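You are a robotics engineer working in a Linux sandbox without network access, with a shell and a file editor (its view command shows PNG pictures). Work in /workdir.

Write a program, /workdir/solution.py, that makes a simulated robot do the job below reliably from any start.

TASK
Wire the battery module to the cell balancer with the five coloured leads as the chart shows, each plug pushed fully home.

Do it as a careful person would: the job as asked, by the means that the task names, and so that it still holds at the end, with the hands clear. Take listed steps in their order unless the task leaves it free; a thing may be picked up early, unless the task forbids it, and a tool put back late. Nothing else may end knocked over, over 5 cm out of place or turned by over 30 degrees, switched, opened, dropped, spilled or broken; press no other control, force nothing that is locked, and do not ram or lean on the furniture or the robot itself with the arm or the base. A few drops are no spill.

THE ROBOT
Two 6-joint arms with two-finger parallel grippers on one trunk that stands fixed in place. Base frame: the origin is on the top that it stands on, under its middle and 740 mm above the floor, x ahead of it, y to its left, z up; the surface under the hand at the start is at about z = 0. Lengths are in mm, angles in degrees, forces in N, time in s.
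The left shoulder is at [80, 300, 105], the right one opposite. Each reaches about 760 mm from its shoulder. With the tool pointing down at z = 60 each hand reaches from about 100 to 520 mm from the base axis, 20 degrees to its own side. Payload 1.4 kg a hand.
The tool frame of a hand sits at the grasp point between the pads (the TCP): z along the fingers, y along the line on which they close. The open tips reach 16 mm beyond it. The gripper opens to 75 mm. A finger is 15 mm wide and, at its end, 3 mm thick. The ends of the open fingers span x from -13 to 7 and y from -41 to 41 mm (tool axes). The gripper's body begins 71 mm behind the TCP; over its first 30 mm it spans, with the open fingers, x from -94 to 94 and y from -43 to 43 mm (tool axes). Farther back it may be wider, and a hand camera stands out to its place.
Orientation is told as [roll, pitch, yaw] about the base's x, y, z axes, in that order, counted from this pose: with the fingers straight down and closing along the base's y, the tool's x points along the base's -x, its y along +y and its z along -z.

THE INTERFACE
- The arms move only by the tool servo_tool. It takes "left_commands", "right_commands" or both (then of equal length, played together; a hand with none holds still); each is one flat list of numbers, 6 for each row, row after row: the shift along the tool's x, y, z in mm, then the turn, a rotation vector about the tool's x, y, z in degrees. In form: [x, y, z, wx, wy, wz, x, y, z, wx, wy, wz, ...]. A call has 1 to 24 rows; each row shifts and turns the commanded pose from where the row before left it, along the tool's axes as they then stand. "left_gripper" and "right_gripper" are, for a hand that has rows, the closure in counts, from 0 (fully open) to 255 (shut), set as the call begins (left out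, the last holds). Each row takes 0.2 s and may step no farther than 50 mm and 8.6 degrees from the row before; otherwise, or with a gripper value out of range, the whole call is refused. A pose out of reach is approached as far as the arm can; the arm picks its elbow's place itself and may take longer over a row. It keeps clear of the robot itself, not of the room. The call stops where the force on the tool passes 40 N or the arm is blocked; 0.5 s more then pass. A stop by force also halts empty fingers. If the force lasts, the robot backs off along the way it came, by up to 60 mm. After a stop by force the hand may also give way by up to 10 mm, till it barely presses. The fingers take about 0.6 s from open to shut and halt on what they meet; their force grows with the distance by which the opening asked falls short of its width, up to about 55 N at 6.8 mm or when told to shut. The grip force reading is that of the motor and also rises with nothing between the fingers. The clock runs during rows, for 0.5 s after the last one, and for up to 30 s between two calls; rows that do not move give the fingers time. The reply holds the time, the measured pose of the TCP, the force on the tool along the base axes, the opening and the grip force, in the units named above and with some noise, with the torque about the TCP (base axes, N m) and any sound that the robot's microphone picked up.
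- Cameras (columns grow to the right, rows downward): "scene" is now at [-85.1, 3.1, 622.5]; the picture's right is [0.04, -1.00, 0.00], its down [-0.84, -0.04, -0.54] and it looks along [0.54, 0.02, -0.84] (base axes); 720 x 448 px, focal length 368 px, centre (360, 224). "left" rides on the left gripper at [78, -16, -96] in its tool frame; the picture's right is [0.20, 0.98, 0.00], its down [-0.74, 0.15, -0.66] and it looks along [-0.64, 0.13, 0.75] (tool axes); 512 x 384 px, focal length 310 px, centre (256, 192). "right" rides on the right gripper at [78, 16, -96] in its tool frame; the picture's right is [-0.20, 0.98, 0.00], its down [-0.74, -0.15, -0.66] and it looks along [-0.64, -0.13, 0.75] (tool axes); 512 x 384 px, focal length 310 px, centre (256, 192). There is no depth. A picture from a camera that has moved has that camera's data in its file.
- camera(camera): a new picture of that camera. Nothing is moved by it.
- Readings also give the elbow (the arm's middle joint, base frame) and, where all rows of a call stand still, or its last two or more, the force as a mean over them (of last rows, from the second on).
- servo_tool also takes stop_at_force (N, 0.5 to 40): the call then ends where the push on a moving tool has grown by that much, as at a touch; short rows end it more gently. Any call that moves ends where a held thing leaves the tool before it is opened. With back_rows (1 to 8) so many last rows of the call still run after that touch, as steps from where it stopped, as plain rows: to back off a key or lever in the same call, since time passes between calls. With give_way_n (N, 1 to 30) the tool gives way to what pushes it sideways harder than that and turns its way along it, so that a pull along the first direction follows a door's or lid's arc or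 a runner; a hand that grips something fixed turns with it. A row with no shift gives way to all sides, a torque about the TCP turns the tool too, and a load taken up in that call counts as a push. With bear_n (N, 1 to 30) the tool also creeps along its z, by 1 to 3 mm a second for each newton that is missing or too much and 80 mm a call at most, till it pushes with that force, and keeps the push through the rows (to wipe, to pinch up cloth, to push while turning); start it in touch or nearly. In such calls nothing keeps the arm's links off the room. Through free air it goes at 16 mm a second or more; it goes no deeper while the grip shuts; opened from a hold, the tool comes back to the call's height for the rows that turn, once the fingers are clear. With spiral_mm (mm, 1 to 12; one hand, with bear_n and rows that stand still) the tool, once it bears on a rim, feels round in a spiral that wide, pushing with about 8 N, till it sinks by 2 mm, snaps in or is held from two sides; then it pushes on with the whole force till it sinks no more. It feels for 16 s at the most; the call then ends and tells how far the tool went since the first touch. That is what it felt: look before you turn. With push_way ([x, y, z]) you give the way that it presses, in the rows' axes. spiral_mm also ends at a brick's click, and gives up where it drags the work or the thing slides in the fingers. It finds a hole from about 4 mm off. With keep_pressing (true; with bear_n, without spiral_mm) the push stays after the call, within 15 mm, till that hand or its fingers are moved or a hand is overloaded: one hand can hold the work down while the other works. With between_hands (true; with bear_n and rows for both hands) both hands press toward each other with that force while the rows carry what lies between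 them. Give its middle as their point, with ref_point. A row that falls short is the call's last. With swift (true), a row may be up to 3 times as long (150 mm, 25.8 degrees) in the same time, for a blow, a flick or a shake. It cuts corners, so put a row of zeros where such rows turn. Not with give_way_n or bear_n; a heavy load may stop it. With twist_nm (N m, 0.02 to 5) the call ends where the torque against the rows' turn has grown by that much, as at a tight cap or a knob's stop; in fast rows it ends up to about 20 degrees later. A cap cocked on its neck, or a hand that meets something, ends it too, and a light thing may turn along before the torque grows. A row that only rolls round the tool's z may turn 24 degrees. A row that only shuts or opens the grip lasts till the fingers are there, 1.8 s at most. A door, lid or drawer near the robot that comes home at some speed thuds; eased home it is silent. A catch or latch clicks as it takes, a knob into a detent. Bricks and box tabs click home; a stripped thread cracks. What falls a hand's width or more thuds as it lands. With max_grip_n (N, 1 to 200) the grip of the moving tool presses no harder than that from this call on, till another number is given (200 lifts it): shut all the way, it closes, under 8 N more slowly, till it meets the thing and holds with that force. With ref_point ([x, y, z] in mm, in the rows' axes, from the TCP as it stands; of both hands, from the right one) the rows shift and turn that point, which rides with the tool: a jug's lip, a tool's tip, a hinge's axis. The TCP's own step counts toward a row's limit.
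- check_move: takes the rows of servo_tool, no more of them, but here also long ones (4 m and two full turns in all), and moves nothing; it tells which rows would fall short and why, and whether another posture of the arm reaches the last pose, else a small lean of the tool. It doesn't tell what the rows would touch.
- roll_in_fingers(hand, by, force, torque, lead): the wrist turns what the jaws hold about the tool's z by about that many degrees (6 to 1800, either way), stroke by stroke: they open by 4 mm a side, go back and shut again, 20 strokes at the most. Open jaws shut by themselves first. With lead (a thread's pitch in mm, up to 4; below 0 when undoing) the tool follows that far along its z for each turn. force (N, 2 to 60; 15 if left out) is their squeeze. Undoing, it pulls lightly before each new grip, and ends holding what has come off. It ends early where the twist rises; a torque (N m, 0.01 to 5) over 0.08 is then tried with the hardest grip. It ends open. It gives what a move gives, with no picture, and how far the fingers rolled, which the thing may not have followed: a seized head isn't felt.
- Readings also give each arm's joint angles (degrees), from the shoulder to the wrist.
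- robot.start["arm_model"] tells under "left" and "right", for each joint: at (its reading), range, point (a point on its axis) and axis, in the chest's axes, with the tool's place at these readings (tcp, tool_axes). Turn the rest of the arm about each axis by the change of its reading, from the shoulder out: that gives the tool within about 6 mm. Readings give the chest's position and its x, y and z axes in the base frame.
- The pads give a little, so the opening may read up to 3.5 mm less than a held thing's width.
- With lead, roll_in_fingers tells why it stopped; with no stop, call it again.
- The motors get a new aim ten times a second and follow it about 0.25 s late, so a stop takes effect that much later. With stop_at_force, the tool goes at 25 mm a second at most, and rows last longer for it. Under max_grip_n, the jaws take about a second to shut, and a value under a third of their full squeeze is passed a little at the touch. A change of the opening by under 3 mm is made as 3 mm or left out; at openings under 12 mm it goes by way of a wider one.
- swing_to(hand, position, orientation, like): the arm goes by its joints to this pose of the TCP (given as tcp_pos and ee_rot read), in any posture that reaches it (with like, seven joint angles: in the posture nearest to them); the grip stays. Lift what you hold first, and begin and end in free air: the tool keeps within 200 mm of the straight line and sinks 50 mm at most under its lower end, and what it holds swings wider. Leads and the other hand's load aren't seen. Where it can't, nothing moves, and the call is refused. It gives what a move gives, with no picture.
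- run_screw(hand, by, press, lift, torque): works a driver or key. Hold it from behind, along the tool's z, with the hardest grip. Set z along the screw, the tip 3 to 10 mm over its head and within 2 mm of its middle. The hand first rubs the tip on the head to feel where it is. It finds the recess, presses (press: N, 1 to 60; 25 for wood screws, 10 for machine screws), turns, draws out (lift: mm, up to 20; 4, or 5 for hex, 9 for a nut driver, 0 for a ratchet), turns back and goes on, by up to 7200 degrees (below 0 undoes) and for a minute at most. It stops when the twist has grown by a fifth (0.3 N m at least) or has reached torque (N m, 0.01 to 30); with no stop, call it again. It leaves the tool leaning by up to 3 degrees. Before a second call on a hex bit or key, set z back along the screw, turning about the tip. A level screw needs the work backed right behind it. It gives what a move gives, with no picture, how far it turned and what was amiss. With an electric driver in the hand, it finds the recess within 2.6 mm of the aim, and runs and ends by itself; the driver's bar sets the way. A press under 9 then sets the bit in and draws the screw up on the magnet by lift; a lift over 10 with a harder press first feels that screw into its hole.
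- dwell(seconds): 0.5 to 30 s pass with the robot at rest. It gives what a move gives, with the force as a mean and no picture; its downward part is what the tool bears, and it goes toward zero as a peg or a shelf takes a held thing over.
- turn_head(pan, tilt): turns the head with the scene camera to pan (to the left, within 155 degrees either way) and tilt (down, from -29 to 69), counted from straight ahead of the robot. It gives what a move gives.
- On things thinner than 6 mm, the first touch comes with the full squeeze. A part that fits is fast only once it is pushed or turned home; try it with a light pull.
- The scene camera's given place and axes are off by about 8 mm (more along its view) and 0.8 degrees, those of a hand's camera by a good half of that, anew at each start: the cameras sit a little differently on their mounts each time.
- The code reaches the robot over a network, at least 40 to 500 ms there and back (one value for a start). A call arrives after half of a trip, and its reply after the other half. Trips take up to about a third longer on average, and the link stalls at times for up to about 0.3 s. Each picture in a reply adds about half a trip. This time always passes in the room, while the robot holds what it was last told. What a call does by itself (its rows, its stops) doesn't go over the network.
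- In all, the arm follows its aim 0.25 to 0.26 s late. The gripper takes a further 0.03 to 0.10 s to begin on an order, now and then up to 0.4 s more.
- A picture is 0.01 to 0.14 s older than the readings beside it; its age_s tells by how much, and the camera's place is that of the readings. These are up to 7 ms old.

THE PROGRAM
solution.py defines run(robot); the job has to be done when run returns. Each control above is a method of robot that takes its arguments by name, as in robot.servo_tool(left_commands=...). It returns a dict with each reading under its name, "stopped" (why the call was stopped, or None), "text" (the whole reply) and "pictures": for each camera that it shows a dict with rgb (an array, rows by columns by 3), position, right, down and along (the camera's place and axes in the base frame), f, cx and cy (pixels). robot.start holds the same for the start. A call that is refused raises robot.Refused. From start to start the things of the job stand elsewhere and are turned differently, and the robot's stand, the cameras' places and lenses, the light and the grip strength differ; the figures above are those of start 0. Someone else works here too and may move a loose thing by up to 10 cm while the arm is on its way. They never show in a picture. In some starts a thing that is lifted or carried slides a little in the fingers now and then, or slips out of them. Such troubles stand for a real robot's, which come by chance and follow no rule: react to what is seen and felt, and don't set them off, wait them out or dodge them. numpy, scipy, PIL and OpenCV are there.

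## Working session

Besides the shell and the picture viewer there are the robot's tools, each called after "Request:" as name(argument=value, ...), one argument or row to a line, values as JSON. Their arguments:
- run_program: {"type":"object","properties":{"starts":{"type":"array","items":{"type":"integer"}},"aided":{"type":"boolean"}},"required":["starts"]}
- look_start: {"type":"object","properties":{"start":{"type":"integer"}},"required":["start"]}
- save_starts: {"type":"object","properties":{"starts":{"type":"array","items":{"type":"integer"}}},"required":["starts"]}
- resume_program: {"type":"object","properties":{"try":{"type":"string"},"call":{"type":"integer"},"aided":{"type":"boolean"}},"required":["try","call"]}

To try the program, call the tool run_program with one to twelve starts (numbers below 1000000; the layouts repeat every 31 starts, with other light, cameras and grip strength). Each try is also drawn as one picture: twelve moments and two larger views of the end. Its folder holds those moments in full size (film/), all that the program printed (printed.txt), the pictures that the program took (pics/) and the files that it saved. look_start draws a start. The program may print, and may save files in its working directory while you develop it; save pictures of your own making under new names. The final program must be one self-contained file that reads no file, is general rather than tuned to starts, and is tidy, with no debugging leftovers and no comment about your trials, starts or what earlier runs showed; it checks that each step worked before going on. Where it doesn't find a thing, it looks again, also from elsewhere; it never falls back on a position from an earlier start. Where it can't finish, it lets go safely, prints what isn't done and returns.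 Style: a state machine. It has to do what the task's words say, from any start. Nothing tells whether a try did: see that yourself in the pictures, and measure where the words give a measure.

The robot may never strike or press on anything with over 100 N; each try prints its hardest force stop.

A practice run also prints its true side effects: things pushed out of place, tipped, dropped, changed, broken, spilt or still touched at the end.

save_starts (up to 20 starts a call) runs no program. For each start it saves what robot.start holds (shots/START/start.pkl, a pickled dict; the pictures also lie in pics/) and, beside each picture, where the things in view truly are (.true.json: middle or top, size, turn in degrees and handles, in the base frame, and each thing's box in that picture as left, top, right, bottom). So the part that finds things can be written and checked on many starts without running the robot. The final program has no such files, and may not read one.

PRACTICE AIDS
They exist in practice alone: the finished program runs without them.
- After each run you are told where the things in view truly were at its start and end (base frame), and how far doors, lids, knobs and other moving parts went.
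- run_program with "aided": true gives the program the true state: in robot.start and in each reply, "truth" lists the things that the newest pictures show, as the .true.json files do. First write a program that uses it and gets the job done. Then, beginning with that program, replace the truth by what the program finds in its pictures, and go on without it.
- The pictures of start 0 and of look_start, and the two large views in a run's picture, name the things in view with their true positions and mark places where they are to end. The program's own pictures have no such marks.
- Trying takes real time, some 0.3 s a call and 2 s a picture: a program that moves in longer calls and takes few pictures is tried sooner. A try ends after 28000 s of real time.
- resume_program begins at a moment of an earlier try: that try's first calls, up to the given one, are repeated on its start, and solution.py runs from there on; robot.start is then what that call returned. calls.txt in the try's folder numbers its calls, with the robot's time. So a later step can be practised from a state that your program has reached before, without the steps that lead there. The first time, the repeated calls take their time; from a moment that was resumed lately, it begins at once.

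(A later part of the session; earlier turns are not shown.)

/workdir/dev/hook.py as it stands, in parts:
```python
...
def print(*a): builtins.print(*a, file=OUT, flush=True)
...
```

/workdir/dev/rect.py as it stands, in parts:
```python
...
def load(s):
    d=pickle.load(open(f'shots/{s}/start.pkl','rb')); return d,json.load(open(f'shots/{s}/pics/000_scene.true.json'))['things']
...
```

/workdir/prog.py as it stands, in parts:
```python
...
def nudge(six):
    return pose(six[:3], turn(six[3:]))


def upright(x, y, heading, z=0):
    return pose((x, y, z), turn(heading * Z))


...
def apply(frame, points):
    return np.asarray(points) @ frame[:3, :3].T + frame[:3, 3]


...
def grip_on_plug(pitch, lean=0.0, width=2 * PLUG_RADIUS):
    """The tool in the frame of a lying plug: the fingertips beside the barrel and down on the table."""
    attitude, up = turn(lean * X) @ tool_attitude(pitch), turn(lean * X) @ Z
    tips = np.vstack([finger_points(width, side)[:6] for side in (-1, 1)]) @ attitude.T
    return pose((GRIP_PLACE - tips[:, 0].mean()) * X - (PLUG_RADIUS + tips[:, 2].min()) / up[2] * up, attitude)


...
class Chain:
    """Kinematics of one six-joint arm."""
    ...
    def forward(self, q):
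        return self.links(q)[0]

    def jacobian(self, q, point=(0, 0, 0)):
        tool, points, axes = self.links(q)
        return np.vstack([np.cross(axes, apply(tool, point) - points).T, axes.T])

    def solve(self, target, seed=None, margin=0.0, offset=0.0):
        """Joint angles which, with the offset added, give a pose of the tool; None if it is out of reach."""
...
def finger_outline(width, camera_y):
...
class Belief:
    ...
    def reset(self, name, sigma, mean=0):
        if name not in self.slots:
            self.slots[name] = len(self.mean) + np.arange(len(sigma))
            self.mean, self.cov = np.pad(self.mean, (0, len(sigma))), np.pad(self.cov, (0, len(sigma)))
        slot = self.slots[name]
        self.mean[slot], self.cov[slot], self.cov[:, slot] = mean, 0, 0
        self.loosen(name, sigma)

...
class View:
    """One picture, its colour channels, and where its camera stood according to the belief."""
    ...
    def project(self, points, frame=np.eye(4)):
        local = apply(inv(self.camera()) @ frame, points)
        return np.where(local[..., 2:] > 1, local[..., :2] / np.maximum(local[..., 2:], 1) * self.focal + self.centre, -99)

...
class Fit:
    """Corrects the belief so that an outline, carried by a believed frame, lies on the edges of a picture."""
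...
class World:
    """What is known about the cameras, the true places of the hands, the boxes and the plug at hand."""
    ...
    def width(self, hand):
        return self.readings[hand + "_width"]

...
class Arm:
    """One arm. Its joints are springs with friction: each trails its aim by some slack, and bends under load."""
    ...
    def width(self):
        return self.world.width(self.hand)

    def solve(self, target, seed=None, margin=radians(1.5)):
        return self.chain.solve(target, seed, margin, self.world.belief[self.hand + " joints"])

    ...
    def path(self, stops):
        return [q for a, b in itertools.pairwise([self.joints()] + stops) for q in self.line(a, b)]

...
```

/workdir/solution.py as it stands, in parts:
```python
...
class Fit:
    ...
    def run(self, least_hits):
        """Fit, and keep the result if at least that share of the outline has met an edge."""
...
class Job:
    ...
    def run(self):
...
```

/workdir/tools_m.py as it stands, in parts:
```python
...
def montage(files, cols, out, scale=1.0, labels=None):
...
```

```bash
cd /workdir; cut -c1-210 runs/010_start0/out.txt | head -135
```

```text
[0] t=0.0 clear_view
      fit[0] fingers n=138 hits=0.75 ok d=[ 1.4 -6.7 -4.5] [-0.2 -0.1  0.3]
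      move n=20 at [190.7 487.3 169.4] err [-1.2 -1.1 -0.6] dq [-0.3  0.   0.   0.4 -0.4 -0.5] 
      fit[1] fingers n=138 hits=0.80 ok d=[0.3 4.5 2.3] [ 0.4  0.4 -0.4]
      move n=20 at [ 192.4 -486.5  170.7] err [0.5 1.9 0.7] dq [ 0.2 -0.3  0.1  0.2 -0.3 -0.2] 
[2] t=10.5 study_bench
      fit[4] balancer n=205 hits=0.78 ok d=[ 4.5 -3.5  1. ] [ 0.2 -0.2 -0.8]
      fit[4] module n=205 hits=0.84 ok d=[ 2.7 -4.   2.6] [ 0.3 -0.1  3. ]
[5] t=14.7 calibrate_hands
      move n=15 at [292.5 136.8  98.5] err [ 0.9 -0.8 -1.5] dq [ 0.2  0.5 -0.1 -0.2  0.3  0.3] 
      fit[7] fingers n=146 hits=0.32 REJ d=[-0.  0.  0.] [0. 0. 0.]
      fit[7] module n=187 hits=0.82 ok d=[ -4.4 -11.8   6.6] [-3.2 -0.8  2.2]
      move n=15 at [192.4 489.5 169.1] err [ 0.4  1.1 -0.9] dq [ 0.1  0.3 -0.  -0.2  0.2 -0.1] 
      move n=16 at [262.6 -84.7  97.2] err [ 0.7 -1.4 -2.8] dq [-0.3  0.4  0.2 -0.1 -0.1  0.2] 
      fit[10] fingers n=146 hits=0.21 REJ d=[ 0. -0.  0.] [0. 0. 0.]
      fit[10] module n=70 hits=0.50 ok d=[ 0.4 14.6 22.2] [ 4.   0.5 -1.5]
      fit[10] balancer n=175 hits=0.69 ok d=[-3.5 -1.5 -0.4] [ 0.3 -0.6 -0.4]
      move n=16 at [ 193.5 -490.1  171.8] err [ 1.6 -1.7  1.8] dq [-0.   0.3 -0.5 -0.1 -0.2 -0.1] 
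     {'yellow': 2, 'blue': 3, 'red': 4, 'black': 0, 'white': 1} (393.1 129.8 0.0 h-3) (367.0 -84.7 0.0 h-0) [-0.2  0.4  0.3  0.8  0.6 -3.1] [-0.8  1.1  0.2  0.9  1.4 -3.2] [ 6.3 -0.6  5.2] [-4.7  1.7 -1. ]
[11] t=33.6 survey
      fit[12] module n=205 hits=0.85 ok d=[ 0.7 -1.5  3.3] [ 0.2 -0.1 -0.1]
      plugs black:0.95(282.0 90.0 6.0 h0) 0.94(286.0 160.0 6.0 h0) 0.58(372.5 29.6 6.0 h165) 0.50(362.0 10.0 6.0 h90) red:0.90(314.0 60.0 6.0 h0) 0.88(314.0 -12.0 6.0 h0) white:0.91(254.0 -48.0 6.0 h0) 0.89(250
  == TASK black (286.0 160.0 6.0 h0) left module 451
[12] t=33.6 approach
      move n=14 at [242.8 161.   75.9] err [2.  1.  0.6] dq [-0.5  0.  -0.1 -0.2  0.  -0.2] 
      fit[14] fingers n=146 hits=0.34 REJ d=[0. 0. 0.] [0. 0. 0.]
      fit[14] module n=128 hits=0.89 ok d=[-0.3 -0.1  0.3] [ 0.1 -0.2 -0.1]
      plugs black:0.91(288.0 160.0 6.0 h0) 0.86(281.9 90.2 6.0 h-7) 0.71(214.1 165.8 6.0 h172) 0.54(378.0 128.0 6.0 h90)
      fit[14] plug n=46 hits=0.54 ok d=[ 1.  -1.1 -2.9] [-0.   3.3 -3.6]
     bel (288.3 159.2 3.8 h-4) true (288.5 154.2 6.0 h-5) tilt 90 w 23.4
[14] t=39.7 grasp
      move n=5 at [264.1 161.6  37.6] err [-0.5  1.   0.8] dq [ 0.1 -0.3 -0.   0.4  0.1 -0.3] 
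      fit[16] fingers n=146 hits=0.34 REJ d=[-0. -0.  0.] [0. 0. 0.]
      fit[16] plug n=50 hits=0.76 ok d=[ 2.8 -0.4  1.4] [-0.1 -2.6 -0.1]
      move n=2 at [265.6 161.2  26.2] err [ 0.3  0.2 -0.6] dq [ 0.  -0.   0.3 -0.4  0.2 -0.2] 
      move n=2 at [265.4 161.4  14.9] err [0.  0.4 4.1] dq [-0.1 -0.9 -0.5  1.3 -0.1 -0.1] 
     bel (290.8 159.6 6.0 h-4) true (290.5 154.2 6.0 h-5) tilt 90 w 10.6
[19] t=46.6 carry
      move n=6 at [247.  163.1  83.8] err [-0.1  0.7  0.3] dq [-0.3  0.  -0.2  0.3 -0.3 -0.3] 
      move n=5 at [331.2 201.6  81.7] err [-0.9  0.4 -2.1] dq [-0.1  0.3  0.1  0.2 -0.2  0.2] tip [-23.    0.4  33.1]
      fit[22] plug n=51 hits=0.20 REJ d=[ 0. -0.  0.] [0. 0. 0.]
      fit[22] module n=157 hits=0.75 ok d=[-1.2  1.5 -2.9] [0.1 0.4 0.3]
     bel (355.9 199.3 75.2 h-3) true (353.5 195.3 74.0 h-4) tilt 90 w 10.2
[22] t=50.6 enter
      move n=3 at [333.2 200.8  49.9] err [ 1.2 -0.3  1. ] dq [ 0.1  0.1 -0.2 -0.1  0.3  0. ] tip [-20.8  -0.2   1.9]
      fit[24] plug n=51 hits=0.16 REJ d=[ 0. -0.  0.] [0. 0. 0.]
      fit[24] module n=121 hits=0.74 ok d=[-0.7 -1.2 -0.4] [ 0.1  0.  -0.1]
      move n=2 at [340.3 201.1  47.7] err [ 0.3  1.  -1.2] dq [-0.2  0.3 -0.1  0.   0.  -0. ] tip [-13.8   1.2  -0.6]
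      move n=2 at [346.7 198.8  49.7] err [ 0.7 -1.   0.8] dq [-0.1  0.2 -0.4  0.3 -0.3  0. ] tip [-7.3 -1.2  1.4]
      move n=2 at [349.7 199.4  48.8] err [-1.3 -0.2 -0. ] dq [ 0.  -0.3  0.2  0.1 -0.2  0.1] tip [-4.3 -0.3  0.6]
      move n=1 at [358.4 199.3  49.3] err [ 1.4 -0.   0.4] dq [-0.1  0.2 -0.2 -0.2 -0.  -0. ] tip [4.4 0.1 1.2]
      move n=1 at [365.3 199.6  49.8] err [4.3 0.5 0.9] dq [-0.1  0.2  0.3 -1.7  0.5 -0.1] tip [11.5  0.9  2.5]
      move n=1 at [370.  200.   50.3] err [5.  1.1 1.4] dq [-0.2  0.2  0.3 -1.9  0.7 -0.1] tip [16.2  1.7  3.2]
[30] t=60.1 push_home
      push [17.  -0.8  0. ] tip [20.5  2.1  6.4] F [-12.5, 0.6, -4.3] bend [ -0.7  -0.8  -3.6 -18.1   3.9  -0. ] bel (398.3 199.2 45.1 h-2) true (392.5 193.5 41.0 h-3) tilt 88
      push [24.  -1.1 -2. ] tip [22.1  2.2  7.1] F [-19.1, 1.1, -1.7] bend [ -1.5  -0.7  -4.5 -24.5   4.7  -0. ] bel (400.0 199.2 45.7 h-2) true (392.5 193.5 41.0 h-3) tilt 88
      push [36.  -1.7 -5. ] tip [23.5  2.4  7.4] F [-21.5, 1.0, 0.0] bend [ -1.6  -0.3  -4.8 -26.    5.2   0.2] bel (401.3 199.3 45.8 h-2) true (393.5 193.5 41.0 h-3) tilt 88
      push [0. 0. 0.] tip [19.1  1.4  3.9] F [-1.3, -1.4, 0.2] bend [-0.2  0.1 -0.1 -0.9  0.4  0.1] bel (396.9 198.7 42.6 h-2) true (393.5 193.5 41.0 h-3) tilt 88
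      push [36.  -1.7  0. ] tip [23.5  2.5  8. ] F [-18.3, 0.0, -1.3] bend [ -1.3  -1.   -5.  -25.6   4.8   0. ] bel (401.3 199.4 46.4 h-2) true (393.5 193.5 41.0 h-3) tilt 88
      push [0. 0. 0.] tip [19.1  1.6  3.6] F [-2.2, -1.0, -0.3] bend [-0.1 -0.  -0.2 -0.9  0.5  0.1] bel (396.9 198.9 42.4 h-2) true (393.5 193.5 41.0 h-3) tilt 88
      push [36.  -1.7 -8. ] tip [23.2  2.3  7.2] F [-21.6, 2.3, 1.5] bend [ -1.7   0.3  -4.3 -25.6   4.9  -0.1] bel (401.0 199.3 45.7 h-2) true (394.5 193.5 41.0 h-3) tilt 88
      push [0. 0. 0.] tip [18.8  0.1  3.5] F [1.0, -1.3, -2.1] bend [-0.4  0.  -0.2 -0.8  0.3 -0. ] bel (396.6 197.5 42.3 h-2) true (394.5 193.5 41.0 h-3) tilt 88
      push [36.  -1.7 -3. ] tip [24.4  2.1  7.8] F [-19.8, 0.8, -0.9] bend [ -1.4  -0.7  -4.9 -25.1   4.7   0.1] bel (402.2 199.0 46.1 h-2) true (394.5 193.5 41.0 h-3) tilt 89
      push [0. 0. 0.] tip [19.9  1.5  3.9] F [2.1, -2.4, -1.5] bend [-0.3  0.1 -0.3 -0.8  0.1 -0. ] bel (397.7 198.7 42.5 h-2) true (394.5 193.5 41.0 h-3) tilt 89
      push [36.  -1.7  3. ] tip [24.6  2.1  8.5] F [-18.8, 1.7, -2.8] bend [ -1.2  -1.4  -5.  -25.8   5.   -0. ] bel (402.5 198.9 46.8 h-1) true (394.5 193.5 41.0 h-3) tilt 89
push_home: the plug didn't snap home
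[42] t=80.5 recover
      move n=3 at [353.  200.4  96.5] err [-0.7  1.1  1.5] dq [ 0.  -0.6  0.3 -0.   0.3 -0.3] 
      move n=14 at [192.5 486.8 167.7] err [ 0.5 -1.6 -2.3] dq [ 0.2  0.1  0.3  0.  -0.1  0.3] 
[46] t=88.5 survey
      fit[47] module n=205 hits=0.79 ok d=[ 0.4 -0.1  1. ] [ 0.1 -0.  -0. ]
      plugs black:0.84(279.1 81.5 6.0 h-38) 0.59(362.0 -110.0 6.0 h90) 0.56(370.1 27.8 6.0 h172) 0.54(389.8 217.9 6.0 h82) red:0.90(314.0 60.0 6.0 h0) 0.88(314.0 -12.0 6.0 h0) white:0.91(254.0 -48.0 6.0 h0) 0.8
  == TASK black (279.1 81.5 6.0 h-38) left module 512
[47] t=88.5 approach
      move n=20 at [242.9 109.3  73.8] err [-0.3  0.3 -1.5] dq [ 0.1 -0.1  0.4 -0.4  0.2  0.2] 
      fit[49] fingers n=146 hits=0.34 REJ d=[ 0.  0. -0.] [0. 0. 0.]
      fit[49] module n=141 hits=0.73 ok d=[-0.7 -1.8 -0.1] [-0.1  0.1 -0.1]
      fit[49] balancer n=115 hits=0.73 ok d=[ 0.1  0.8 -0.1] [ 0.   0.1 -0.1]
      plugs black:0.85(276.2 85.0 6.0 h-38) 0.74(220.0 130.0 6.0 h142) 0.56(377.1 83.5 6.0 h-90)
      fit[49] plug n=46 hits=0.52 ok d=[ 9.1 -1.4 -1.4] [ 0.   3.3 -2.9]
     bel (282.2 78.9 4.7 h-40) true (284.2 76.8 6.0 h-41) tilt 90 w 23.8
[49] t=95.9 grasp
      move n=5 at [266.   94.5  39.1] err [1.9 0.2 2.3] dq [ 0.  -0.1 -0.5  0.4  0.5 -0.1] 
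      fit[51] fingers n=146 hits=0.34 REJ d=[-0.  0.  0.] [0. 0. 0.]
      fit[51] plug n=50 hits=0.44 ok d=[2.5 1.2 0.8] [ 0.2 -1.6  0.2]
      move n=2 at [263.4  92.9  25.4] err [-1.2  0.1 -1.4] dq [ 0.2  0.1  0.2 -0.  -0.  -0.1] 
      move n=2 at [265.7  91.7  15.1] err [ 1.  -1.1  4.3] dq [-0.1 -0.7 -0.4  0.6 -0.3 -0.2] 
     bel (284.1 74.6 6.6 h-41) true (284.1 75.6 6.0 h-42) tilt 91 w 10.6
[54] t=103.0 carry
      move n=6 at [249.2 104.6  80.5] err [-1.7  1.3 -3. ] dq [-0.1 -0.   0.4  0.1 -0.3 -0.1] 
      move n=9 at [331.2 199.7  84.2] err [0.4 0.3 0.5] dq [-0.2 -0.  -0.1  0.  -0.3 -0.3] tip [-21.6   0.2  36. ]
      fit[57] plug n=51 hits=0.18 REJ d=[0. 0. 0.] [0. 0. 0.]
      fit[57] module n=160 hits=0.66 ok d=[-0.2  2.3 -1.3] [0.1 0.2 0.3]
     bel (354.8 197.0 76.5 h-3) true (352.5 194.3 76.0 h-4) tilt 89 w 10.6
[57] t=107.8 enter
      move n=3 at [334.1 196.8  55.4] err [ 3.8 -2.9  6.5] dq [ 0.  -0.7 -0.3 -0.6 -0.2  0.2] tip [-17.9  -2.9   8.2]
      fit[59] plug n=51 hits=0.20 REJ d=[ 0. -0. -0.] [0. 0. 0.]
      fit[59] module n=125 hits=0.78 ok d=[-0.4 -0.2 -0.5] [ 0.   0.1 -0.1]
      move n=2 at [335.7 196.6  54.7] err [-2.7 -2.8  5.8] dq [ 0.4 -1.3 -0.6  1.7 -0.6  0. ] tip [-16.6  -3.5   6.6]
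      move n=2 at [336.1 197.   48.7] err [-8.3 -2.1 -0.2] dq [ 0.6 -0.9 -0.2  2.5 -0.9 -0. ] tip [-16.5  -3.3  -0.6]
      move n=2 at [336.9 195.7  43.7] err [-12.5  -3.1  -5.2] dq [ 0.8 -0.3 -0.1  3.2 -1.4  0.2] tip [-15.9  -4.8  -6.7]
      move n=1 at [338.9 195.1  40.2] err [-16.5  -3.5  -8.7] dq [ 0.7  0.  -0.2  4.2 -2.1  0.2] tip [-14.1  -5.7 -11.1]
      move n=1 at [339.9 194.8  40.7] err [-19.5  -3.6  -8.2] dq [ 0.6 -0.8  0.3  4.6 -2.9  0. ] tip [-13.2  -6.3 -10.8]
      !! stop stopped in row 2 (left hand): the force on the tool passed its limit at 44 N (the readings are from after the stop); the commanded pose is now the measured one
enter: the arm was stopped
[65] t=117.3 recover
      move n=3 at [318.3 189.7  88.8] err [ 3.6  0.7 -6.2] dq [ 0.2  0.7  1.3 -2.5  1.2  0. ] 
      move n=14 at [193.4 488.3 168.5] err [ 1.5 -0.1 -1.5] dq [ 0.4  0.5 -0.1  0.   0.2  0.2] 
[69] t=125.7 survey
      fit[70] module n=205 hits=0.81 ok d=[0.3 0.2 0.6] [ 0. -0.  0.]
      plugs black:0.95(355.9 175.8 6.0 h7) 0.59(360.0 12.0 6.0 h90) 0.55(388.0 218.0 6.0 h90) red:0.92(312.0 58.0 6.0 h0) 0.88(312.0 -12.0 6.0 h0) white:0.91(252.0 -48.0 6.0 h0) 0.89(246.0 20.0 6.0 h0) yellow:0
  == TASK black (355.9 175.8 6.0 h7) left module 381
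[70] t=125.7 approach
      move n=14 at [310.7 170.5  74.4] err [-0.3  0.5 -0.9] dq [ 0.1  0.   0.2 -0.1  0.3  0.3] 
      fit[72] fingers n=146 hits=0.32 REJ d=[ 0. -0. -0.] [0. 0. 0.]
      fit[72] module n=145 hits=0.72 ok d=[-0.8 -1.9  0.2] [-0.  -0.  -0.3]
      plugs black:0.92(355.8 175.7 6.0 h7) 0.69(284.0 168.0 6.0 h-172) 0.65(254.4 237.5 6.0 h165) 0.51(377.9 95.8 6.0 h-90)
      fit[72] plug n=46 hits=0.50 ok d=[ 3.4  0.2 -1.7] [-0.   2.3 -1.2]
     bel (359.0 176.4 4.4 h6) true (362.5 172.7 6.0 h4) tilt 90 w 23.8
[72] t=131.9 grasp
      move n=5 at [336.2 175.7  37.9] err [0.9 1.9 1.1] dq [-0.5 -0.2 -0.2  0.3 -0.3 -0.4] 
      fit[74] fingers n=146 hits=0.25 REJ d=[-0. -0.  0.] [0. 0. 0.]
      fit[74] plug n=50 hits=0.52 ok d=[ 1.3 -1.   0.8] [-0.1 -0.9 -0.8]
      move n=2 at [336.7 172.3  27.5] err [ 0.9 -1.9  0.7] dq [ 0.2  0.4 -0.6  0.4  0.1  0.3] 
      move n=2 at [336.3 174.4  24.9] err [ 0.5  0.3 -1.8] dq [-0.2  0.2  0.4 -0.9 -0.2 -0.4] 
      move n=2 at [337.1 173.3  14.9] err [ 1.4 -0.9  4.1] dq [ 0.3 -0.6 -0.3  0.2  0.5  0.1] 
     bel (361.5 177.5 6.5 h6) true (362.5 173.8 6.0 h5) tilt 90 w 10.9
[78] t=140.2 carry
      move n=6 at [315.9 173.7  81.2] err [-1.8  0.8 -2.2] dq [0.2 0.1 0.3 0.2 0.3 0.2] 
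      move n=3 at [329.4 199.8  84.7] err [-0.5  0.4  0.9] dq [ 0.  -0.2 -0.1  0.4  0.1 -0.1] tip [-22.5   0.4  36.5]
      fit[81] plug n=51 hits=0.33 REJ d=[0. 0. 0.] [0. 0. 0.]
      fit[81] module n=161 hits=0.70 ok d=[-0.2  1.7 -1. ] [0.  0.2 0.4]
     bel (353.3 197.6 76.7 h-3) true (352.5 195.3 75.0 h-4) tilt 89 w 10.9
[81] t=143.8 enter
      move n=3 at [333.7 196.6  55.4] err [ 3.9 -3.   6.6] dq [-0.  -0.6 -0.5 -0.4 -0.3 -0.1] tip [-17.8  -3.2   8.2]
```

```bash
cd /workdir && cat > dev/force.py <<'E'
import sys,pickle; sys.path.insert(0,'.')
from prog import *
st=pickle.load(open('shots/0/start.pkl','rb')); ch=Chain(st,'left')
for pitch in (44,56):
  for y in (300,200,100,0,-100,-200):
    o=[]
    for lean in (-45,-30,-15,0,15,30,45):
        T=upright(410,y,0,39.4)@nudge([0,0,0,radians(lean),0,0])@grip_on_plug(radians(pitch))
        q=ch.solve(T,None,radians(3))
        if q is None: o.append('   --      '); continue
        t=ch.jacobian(q,apply(inv(T),(410,y,39.4)))[0]/Arm.STIFFNESS; F=radians(26.5)/np.abs(t).max()
        ok=ch.solve(ch.forward(q+t*min(F,34)),q+t*min(F,34)) is not None and np.all((q+t*min(F,34)>ch.limits[:,0])&(q+t*min(F,34)<ch.limits[:,1]))
        o.append(f'{F:4.0f} j{np.abs(t).argmax()+1}{" " if ok else "!"}   ')
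    print(pitch,f'{y:5d}',*o)
E
python3 dev/force.py; grep -n "push\|heard\|TASK" runs/010_start0/out.txt | cut -c1-200 | tail -22
```

```text
44   300   30 j4       25 j4       23 j4       22 j4       23 j4       25 j4       30 j4    
44   200   29 j4       25 j4       23 j4       23 j4       25 j4       28 j4       34 j4    
44   100   33 j4       28 j4       27 j4       27 j4       30 j4       34 j4       40 j4    
44     0   35 j5       34 j4       32 j4       33 j4       36 j4       41 j4       40 j5    
44  -100   33 j5       35 j5       37 j5       38 j5       38 j5        --          --      
44  -200   32 j5       33 j5       34 j5        --          --          --          --      
56   300   37 j4       30 j4       27 j4       26 j4       27 j4       30 j4       37 j4    
56   200   36 j4       30 j4       28 j4       28 j4       30 j4       34 j4       41 j4    
56   100   41 j4       35 j4       33 j4       34 j4       37 j4       41 j4       48 j4    
56     0   40 j5       43 j4       41 j4       42 j4       44 j4       49 j4       58 j4    
56  -100   38 j5       41 j5       44 j5       46 j5       48 j5       49 j5        --      
56  -200   37 j5       39 j5       41 j5       42 j5        --          --          --      
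54:[30] t=60.1 push_home
55:      push [17.  -0.8  0. ] tip [20.5  2.1  6.4] F [-12.5, 0.6, -4.3] bend [ -0.7  -0.8  -3.6 -18.1   3.9  -0. ] bel (398.3 199.2 45.1 h-2) true (392.5 193.5 41.0 h-3) tilt 88
56:      push [24.  -1.1 -2. ] tip [22.1  2.2  7.1] F [-19.1, 1.1, -1.7] bend [ -1.5  -0.7  -4.5 -24.5   4.7  -0. ] bel (400.0 199.2 45.7 h-2) true (392.5 193.5 41.0 h-3) tilt 88
57:      push [36.  -1.7 -5. ] tip [23.5  2.4  7.4] F [-21.5, 1.0, 0.0] bend [ -1.6  -0.3  -4.8 -26.    5.2   0.2] bel (401.3 199.3 45.8 h-2) true (393.5 193.5 41.0 h-3) tilt 88
58:      push [0. 0. 0.] tip [19.1  1.4  3.9] F [-1.3, -1.4, 0.2] bend [-0.2  0.1 -0.1 -0.9  0.4  0.1] bel (396.9 198.7 42.6 h-2) true (393.5 193.5 41.0 h-3) tilt 88
59:      push [36.  -1.7  0. ] tip [23.5  2.5  8. ] F [-18.3, 0.0, -1.3] bend [ -1.3  -1.   -5.  -25.6   4.8   0. ] bel (401.3 199.4 46.4 h-2) true (393.5 193.5 41.0 h-3) tilt 88
60:      push [0. 0. 0.] tip [19.1  1.6  3.6] F [-2.2, -1.0, -0.3] bend [-0.1 -0.  -0.2 -0.9  0.5  0.1] bel (396.9 198.9 42.4 h-2) true (393.5 193.5 41.0 h-3) tilt 88
61:      push [36.  -1.7 -8. ] tip [23.2  2.3  7.2] F [-21.6, 2.3, 1.5] bend [ -1.7   0.3  -4.3 -25.6   4.9  -0.1] bel (401.0 199.3 45.7 h-2) true (394.5 193.5 41.0 h-3) tilt 88
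62:      push [0. 0. 0.] tip [18.8  0.1  3.5] F [1.0, -1.3, -2.1] bend [-0.4  0.  -0.2 -0.8  0.3 -0. ] bel (396.6 197.5 42.3 h-2) true (394.5 193.5 41.0 h-3) tilt 88
63:      push [36.  -1.7 -3. ] tip [24.4  2.1  7.8] F [-19.8, 0.8, -0.9] bend [ -1.4  -0.7  -4.9 -25.1   4.7   0.1] bel (402.2 199.0 46.1 h-2) true (394.5 193.5 41.0 h-3) tilt 89
64:      push [0. 0. 0.] tip [19.9  1.5  3.9] F [2.1, -2.4, -1.5] bend [-0.3  0.1 -0.3 -0.8  0.1 -0. ] bel (397.7 198.7 42.5 h-2) true (394.5 193.5 41.0 h-3) tilt 89
65:      push [36.  -1.7  3. ] tip [24.6  2.1  8.5] F [-18.8, 1.7, -2.8] bend [ -1.2  -1.4  -5.  -25.8   5.   -0. ] bel (402.5 198.9 46.8 h-1) true (394.5 193.5 41.0 h-3) tilt 89
66:push_home: the plug didn't snap home
73:  == TASK black (279.1 81.5 6.0 h-38) left module 512
112:  == TASK black (355.9 175.8 6.0 h7) left module 381
161:  == TASK red (312.0 58.0 6.0 h0) left module 609
195:[121] t=199.9 push_home
196:      push [17.  -0.8  0. ] tip [20.5  3.5  2.8] F [-13.0, -0.9, -1.0] bend [ -2.4  -0.9  -2.7 -13.5   7.8   0. ] bel (389.7 64.9 41.6 h-1) true (389.5 57.5 40.0 h-3) tilt 91
197:      heard snap
198:      push [24.  -1.1 -2. ] tip [23.9  4.9  3.6] F [-23.0, 3.0, -0.1] bend [ -3.3  -0.4  -3.5 -18.4  10.7   0.1] bel (393.2 66.1 42.2 h-1) true (391.5 57.5 40.0 h-3) tilt 91
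206:  == TASK red (312.0 -12.0 6.0 h0) right balancer 270
214:  == TASK red (312.0 -14.0 6.0 h0) left balancer 534
```

```bash
cd /workdir && cat > dev/replay.py <<'E'
# replay.py RUN [call:what ...] : run the present program against a recorded run, draw the chosen fits
import sys,pickle,os; sys.path.insert(0,'.'); os.environ['OUTF']='tmp/replay.txt'; os.environ['FITS']='1'
import importlib.util, glob
d=glob.glob(f'runs/{sys.argv[1]}*')[0]
own=os.environ.get('OWN')
spec=importlib.util.spec_from_file_location('S', d+'/solution.py' if own else 'solution.py'); S=importlib.util.module_from_spec(spec); spec.loader.exec_module(S)
import numpy as np, cv2; from tools_m import montage
L=pickle.load(open(d+'/log.pkl','rb'))
def dec(r):
    r=dict(r); r['pictures']={c:dict(p,rgb=cv2.imdecode(p['rgb'],1)) for c,p in r['pictures'].items()}; return r
want=[a.split(':') for a in sys.argv[2:]]; last=max([int(w[0]) for w in want]+[0]) or int(os.environ.get('LAST',len(L)))
class End(BaseException): pass
class Play:
    class Refused(Exception): pass
    def __init__(s): s.start=dec(L[0][2]); s.i=0
    def __getattr__(s,name):
        def f(**k):
            s.i+=1
            if s.i>=len(L) or s.i>last: raise End
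            if L[s.i][0]!=name or L[s.i][1].get('camera')!=k.get('camera'): print('diverged at',s.i,name,L[s.i][0]); raise End
            return dec(L[s.i][2])
        return f
try: S.run(Play())
except End: pass
ims=[];lab=[]
for w in want:
    i=int(w[0]); pics=dec(L[i][2])['pictures']; c=list(pics)[0]; im=pics[c]['rgb'][...,::-1].copy()
    F=[f for f in S.FITS if f[0]==i and (len(w)<2 or f[1].startswith(w[1]))]
    im=(255*(im/255.)**.75).astype(np.uint8)
    if len(w)>1 and F:
        P=np.vstack([f[2] for f in F]); P=P[(P>0).all(1)]; lo=np.maximum(P.min(0)-25,0).astype(int); hi=(P.max(0)+25).astype(int)
    else: lo,hi=np.zeros(2,int),np.array(im.shape[1::-1])
    im=im[lo[1]:hi[1],lo[0]:hi[0]]; k=min(640/im.shape[1],480/im.shape[0]); im=cv2.resize(im,None,fx=k,fy=k,interpolation=cv2.INTER_CUBIC)
    for f in F:
        for p in f[2]: cv2.circle(im,tuple(np.round(((p-lo+.5)*k-.5)*8).astype(int).tolist()),10,(255,0,255) if f[3] else (0,140,255),-1,cv2.LINE_AA,3)
    ims.append(im if c=='scene' else im[::-1,::-1]); lab.append(':'.join(w))
if ims: montage(ims,3 if len(ims)>4 else 2,'tmp/a.png',1 if len(ims)<7 else .85,lab)
E
python3 dev/replay.py 010 7:fin 16:fin 14:plug 16:plug 22:plug 24
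```

```text
seated 0 setbacks 0
```

View /workdir/tmp/a.png

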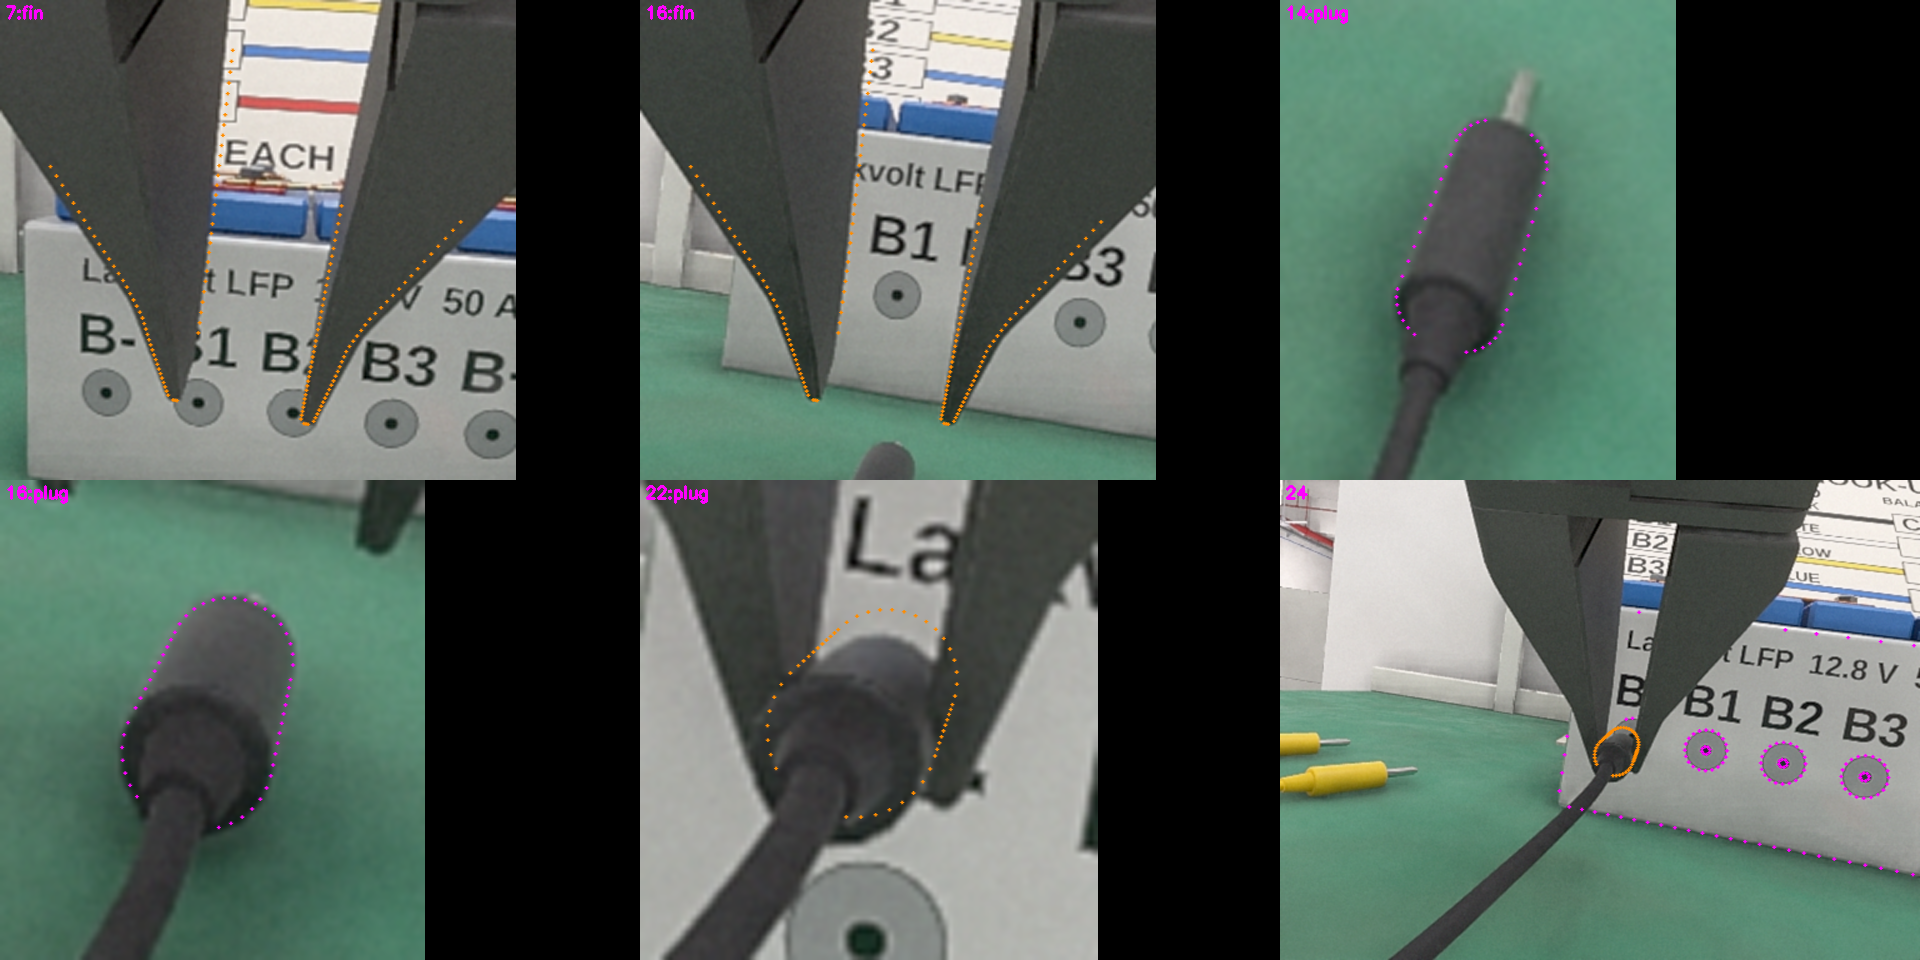

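```bash
cd /workdir && cat > dev/fing2.py <<'E'
import sys,pickle,glob; sys.path.insert(0,'.')
from prog import *; import prog; from tools_m import montage
np.set_printoptions(suppress=True,linewidth=200,precision=2)
L=pickle.load(open('runs/010_start0/log.pkl','rb'))
def dec(r):
    r=dict(r); r['pictures']={c:dict(p,rgb=cv2.imdecode(p['rgb'],1)) for c,p in r['pictures'].items()}; return r
class R: pass
r=R(); r.start=dec(L[0][2]); ims=[]
for i,h in ((0,'left'),(7,'left'),(16,'left'),(0,'right'),(10,'right')):
    w=World(r); w.readings=L[max(i-1,0)][2]; pic=dec(L[i][2])['pictures'][h]; mount=w.mounts[h]; b=w.belief
    for rep in range(3):
        m=b[h+' eye'].copy(); b.reset(h+' eye',[4,4,5]+[.007]*3); 
        cam=lambda: mount@nudge(b[h+' eye']); v=View(pic,[h+' eye'],cam)
        o=finger_outline(w.width(h),(mount@nudge(m))[1,3]); f=Fit(b,v,o,lambda:np.eye(4),[]); f.run(0)
    print(i,h,w.width(h),round(f.hits,2),cam()[:3,3],np.degrees(b[h+' eye'][3:]),np.sqrt(np.diag(b.cov)[b.slots[h+' eye']])[:3])
    im=(255*(pic['rgb'][...,::-1]/255.)**.7).astype(np.uint8)[130:]; k=1.8; im=cv2.resize(im,None,fx=k,fy=k,interpolation=cv2.INTER_CUBIC)
    for p in v.project(o.points): cv2.circle(im,tuple(np.round(((p-(0,130)+.5)*k-.5)*8).astype(int).tolist()),8,(255,0,255),-1,cv2.LINE_AA,3)
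    ims.append(im[::-1,::-1])
montage([ims[k] for k in (0,1,3,4)],2,'tmp/a.png')
E
python3 dev/fing2.py
```

```text
0 left 74.9 0.76 [ 77.08  -9.73 -92.27] [ 0.13  0.05 -0.31] [0.67 0.32 0.26]
7 left 23.4 0.39 [ 76.51  -9.46 -94.79] [ 0.1  -0.08 -0.16] [0.54 0.5  1.12]
16 left 23.4 0.54 [ 74.75  -8.76 -91.2 ] [ 0.38 -0.27  0.67] [0.51 0.63 0.87]
0 right 74.9 0.8 [ 78.66  12.08 -97.04] [-0.32  0.12  0.56] [0.66 0.34 0.24]
10 right 23.8 0.15 [ 73.74  12.53 -94.45] [-0.07 -0.05  0.02] [0.68 1.06 2.02]
```

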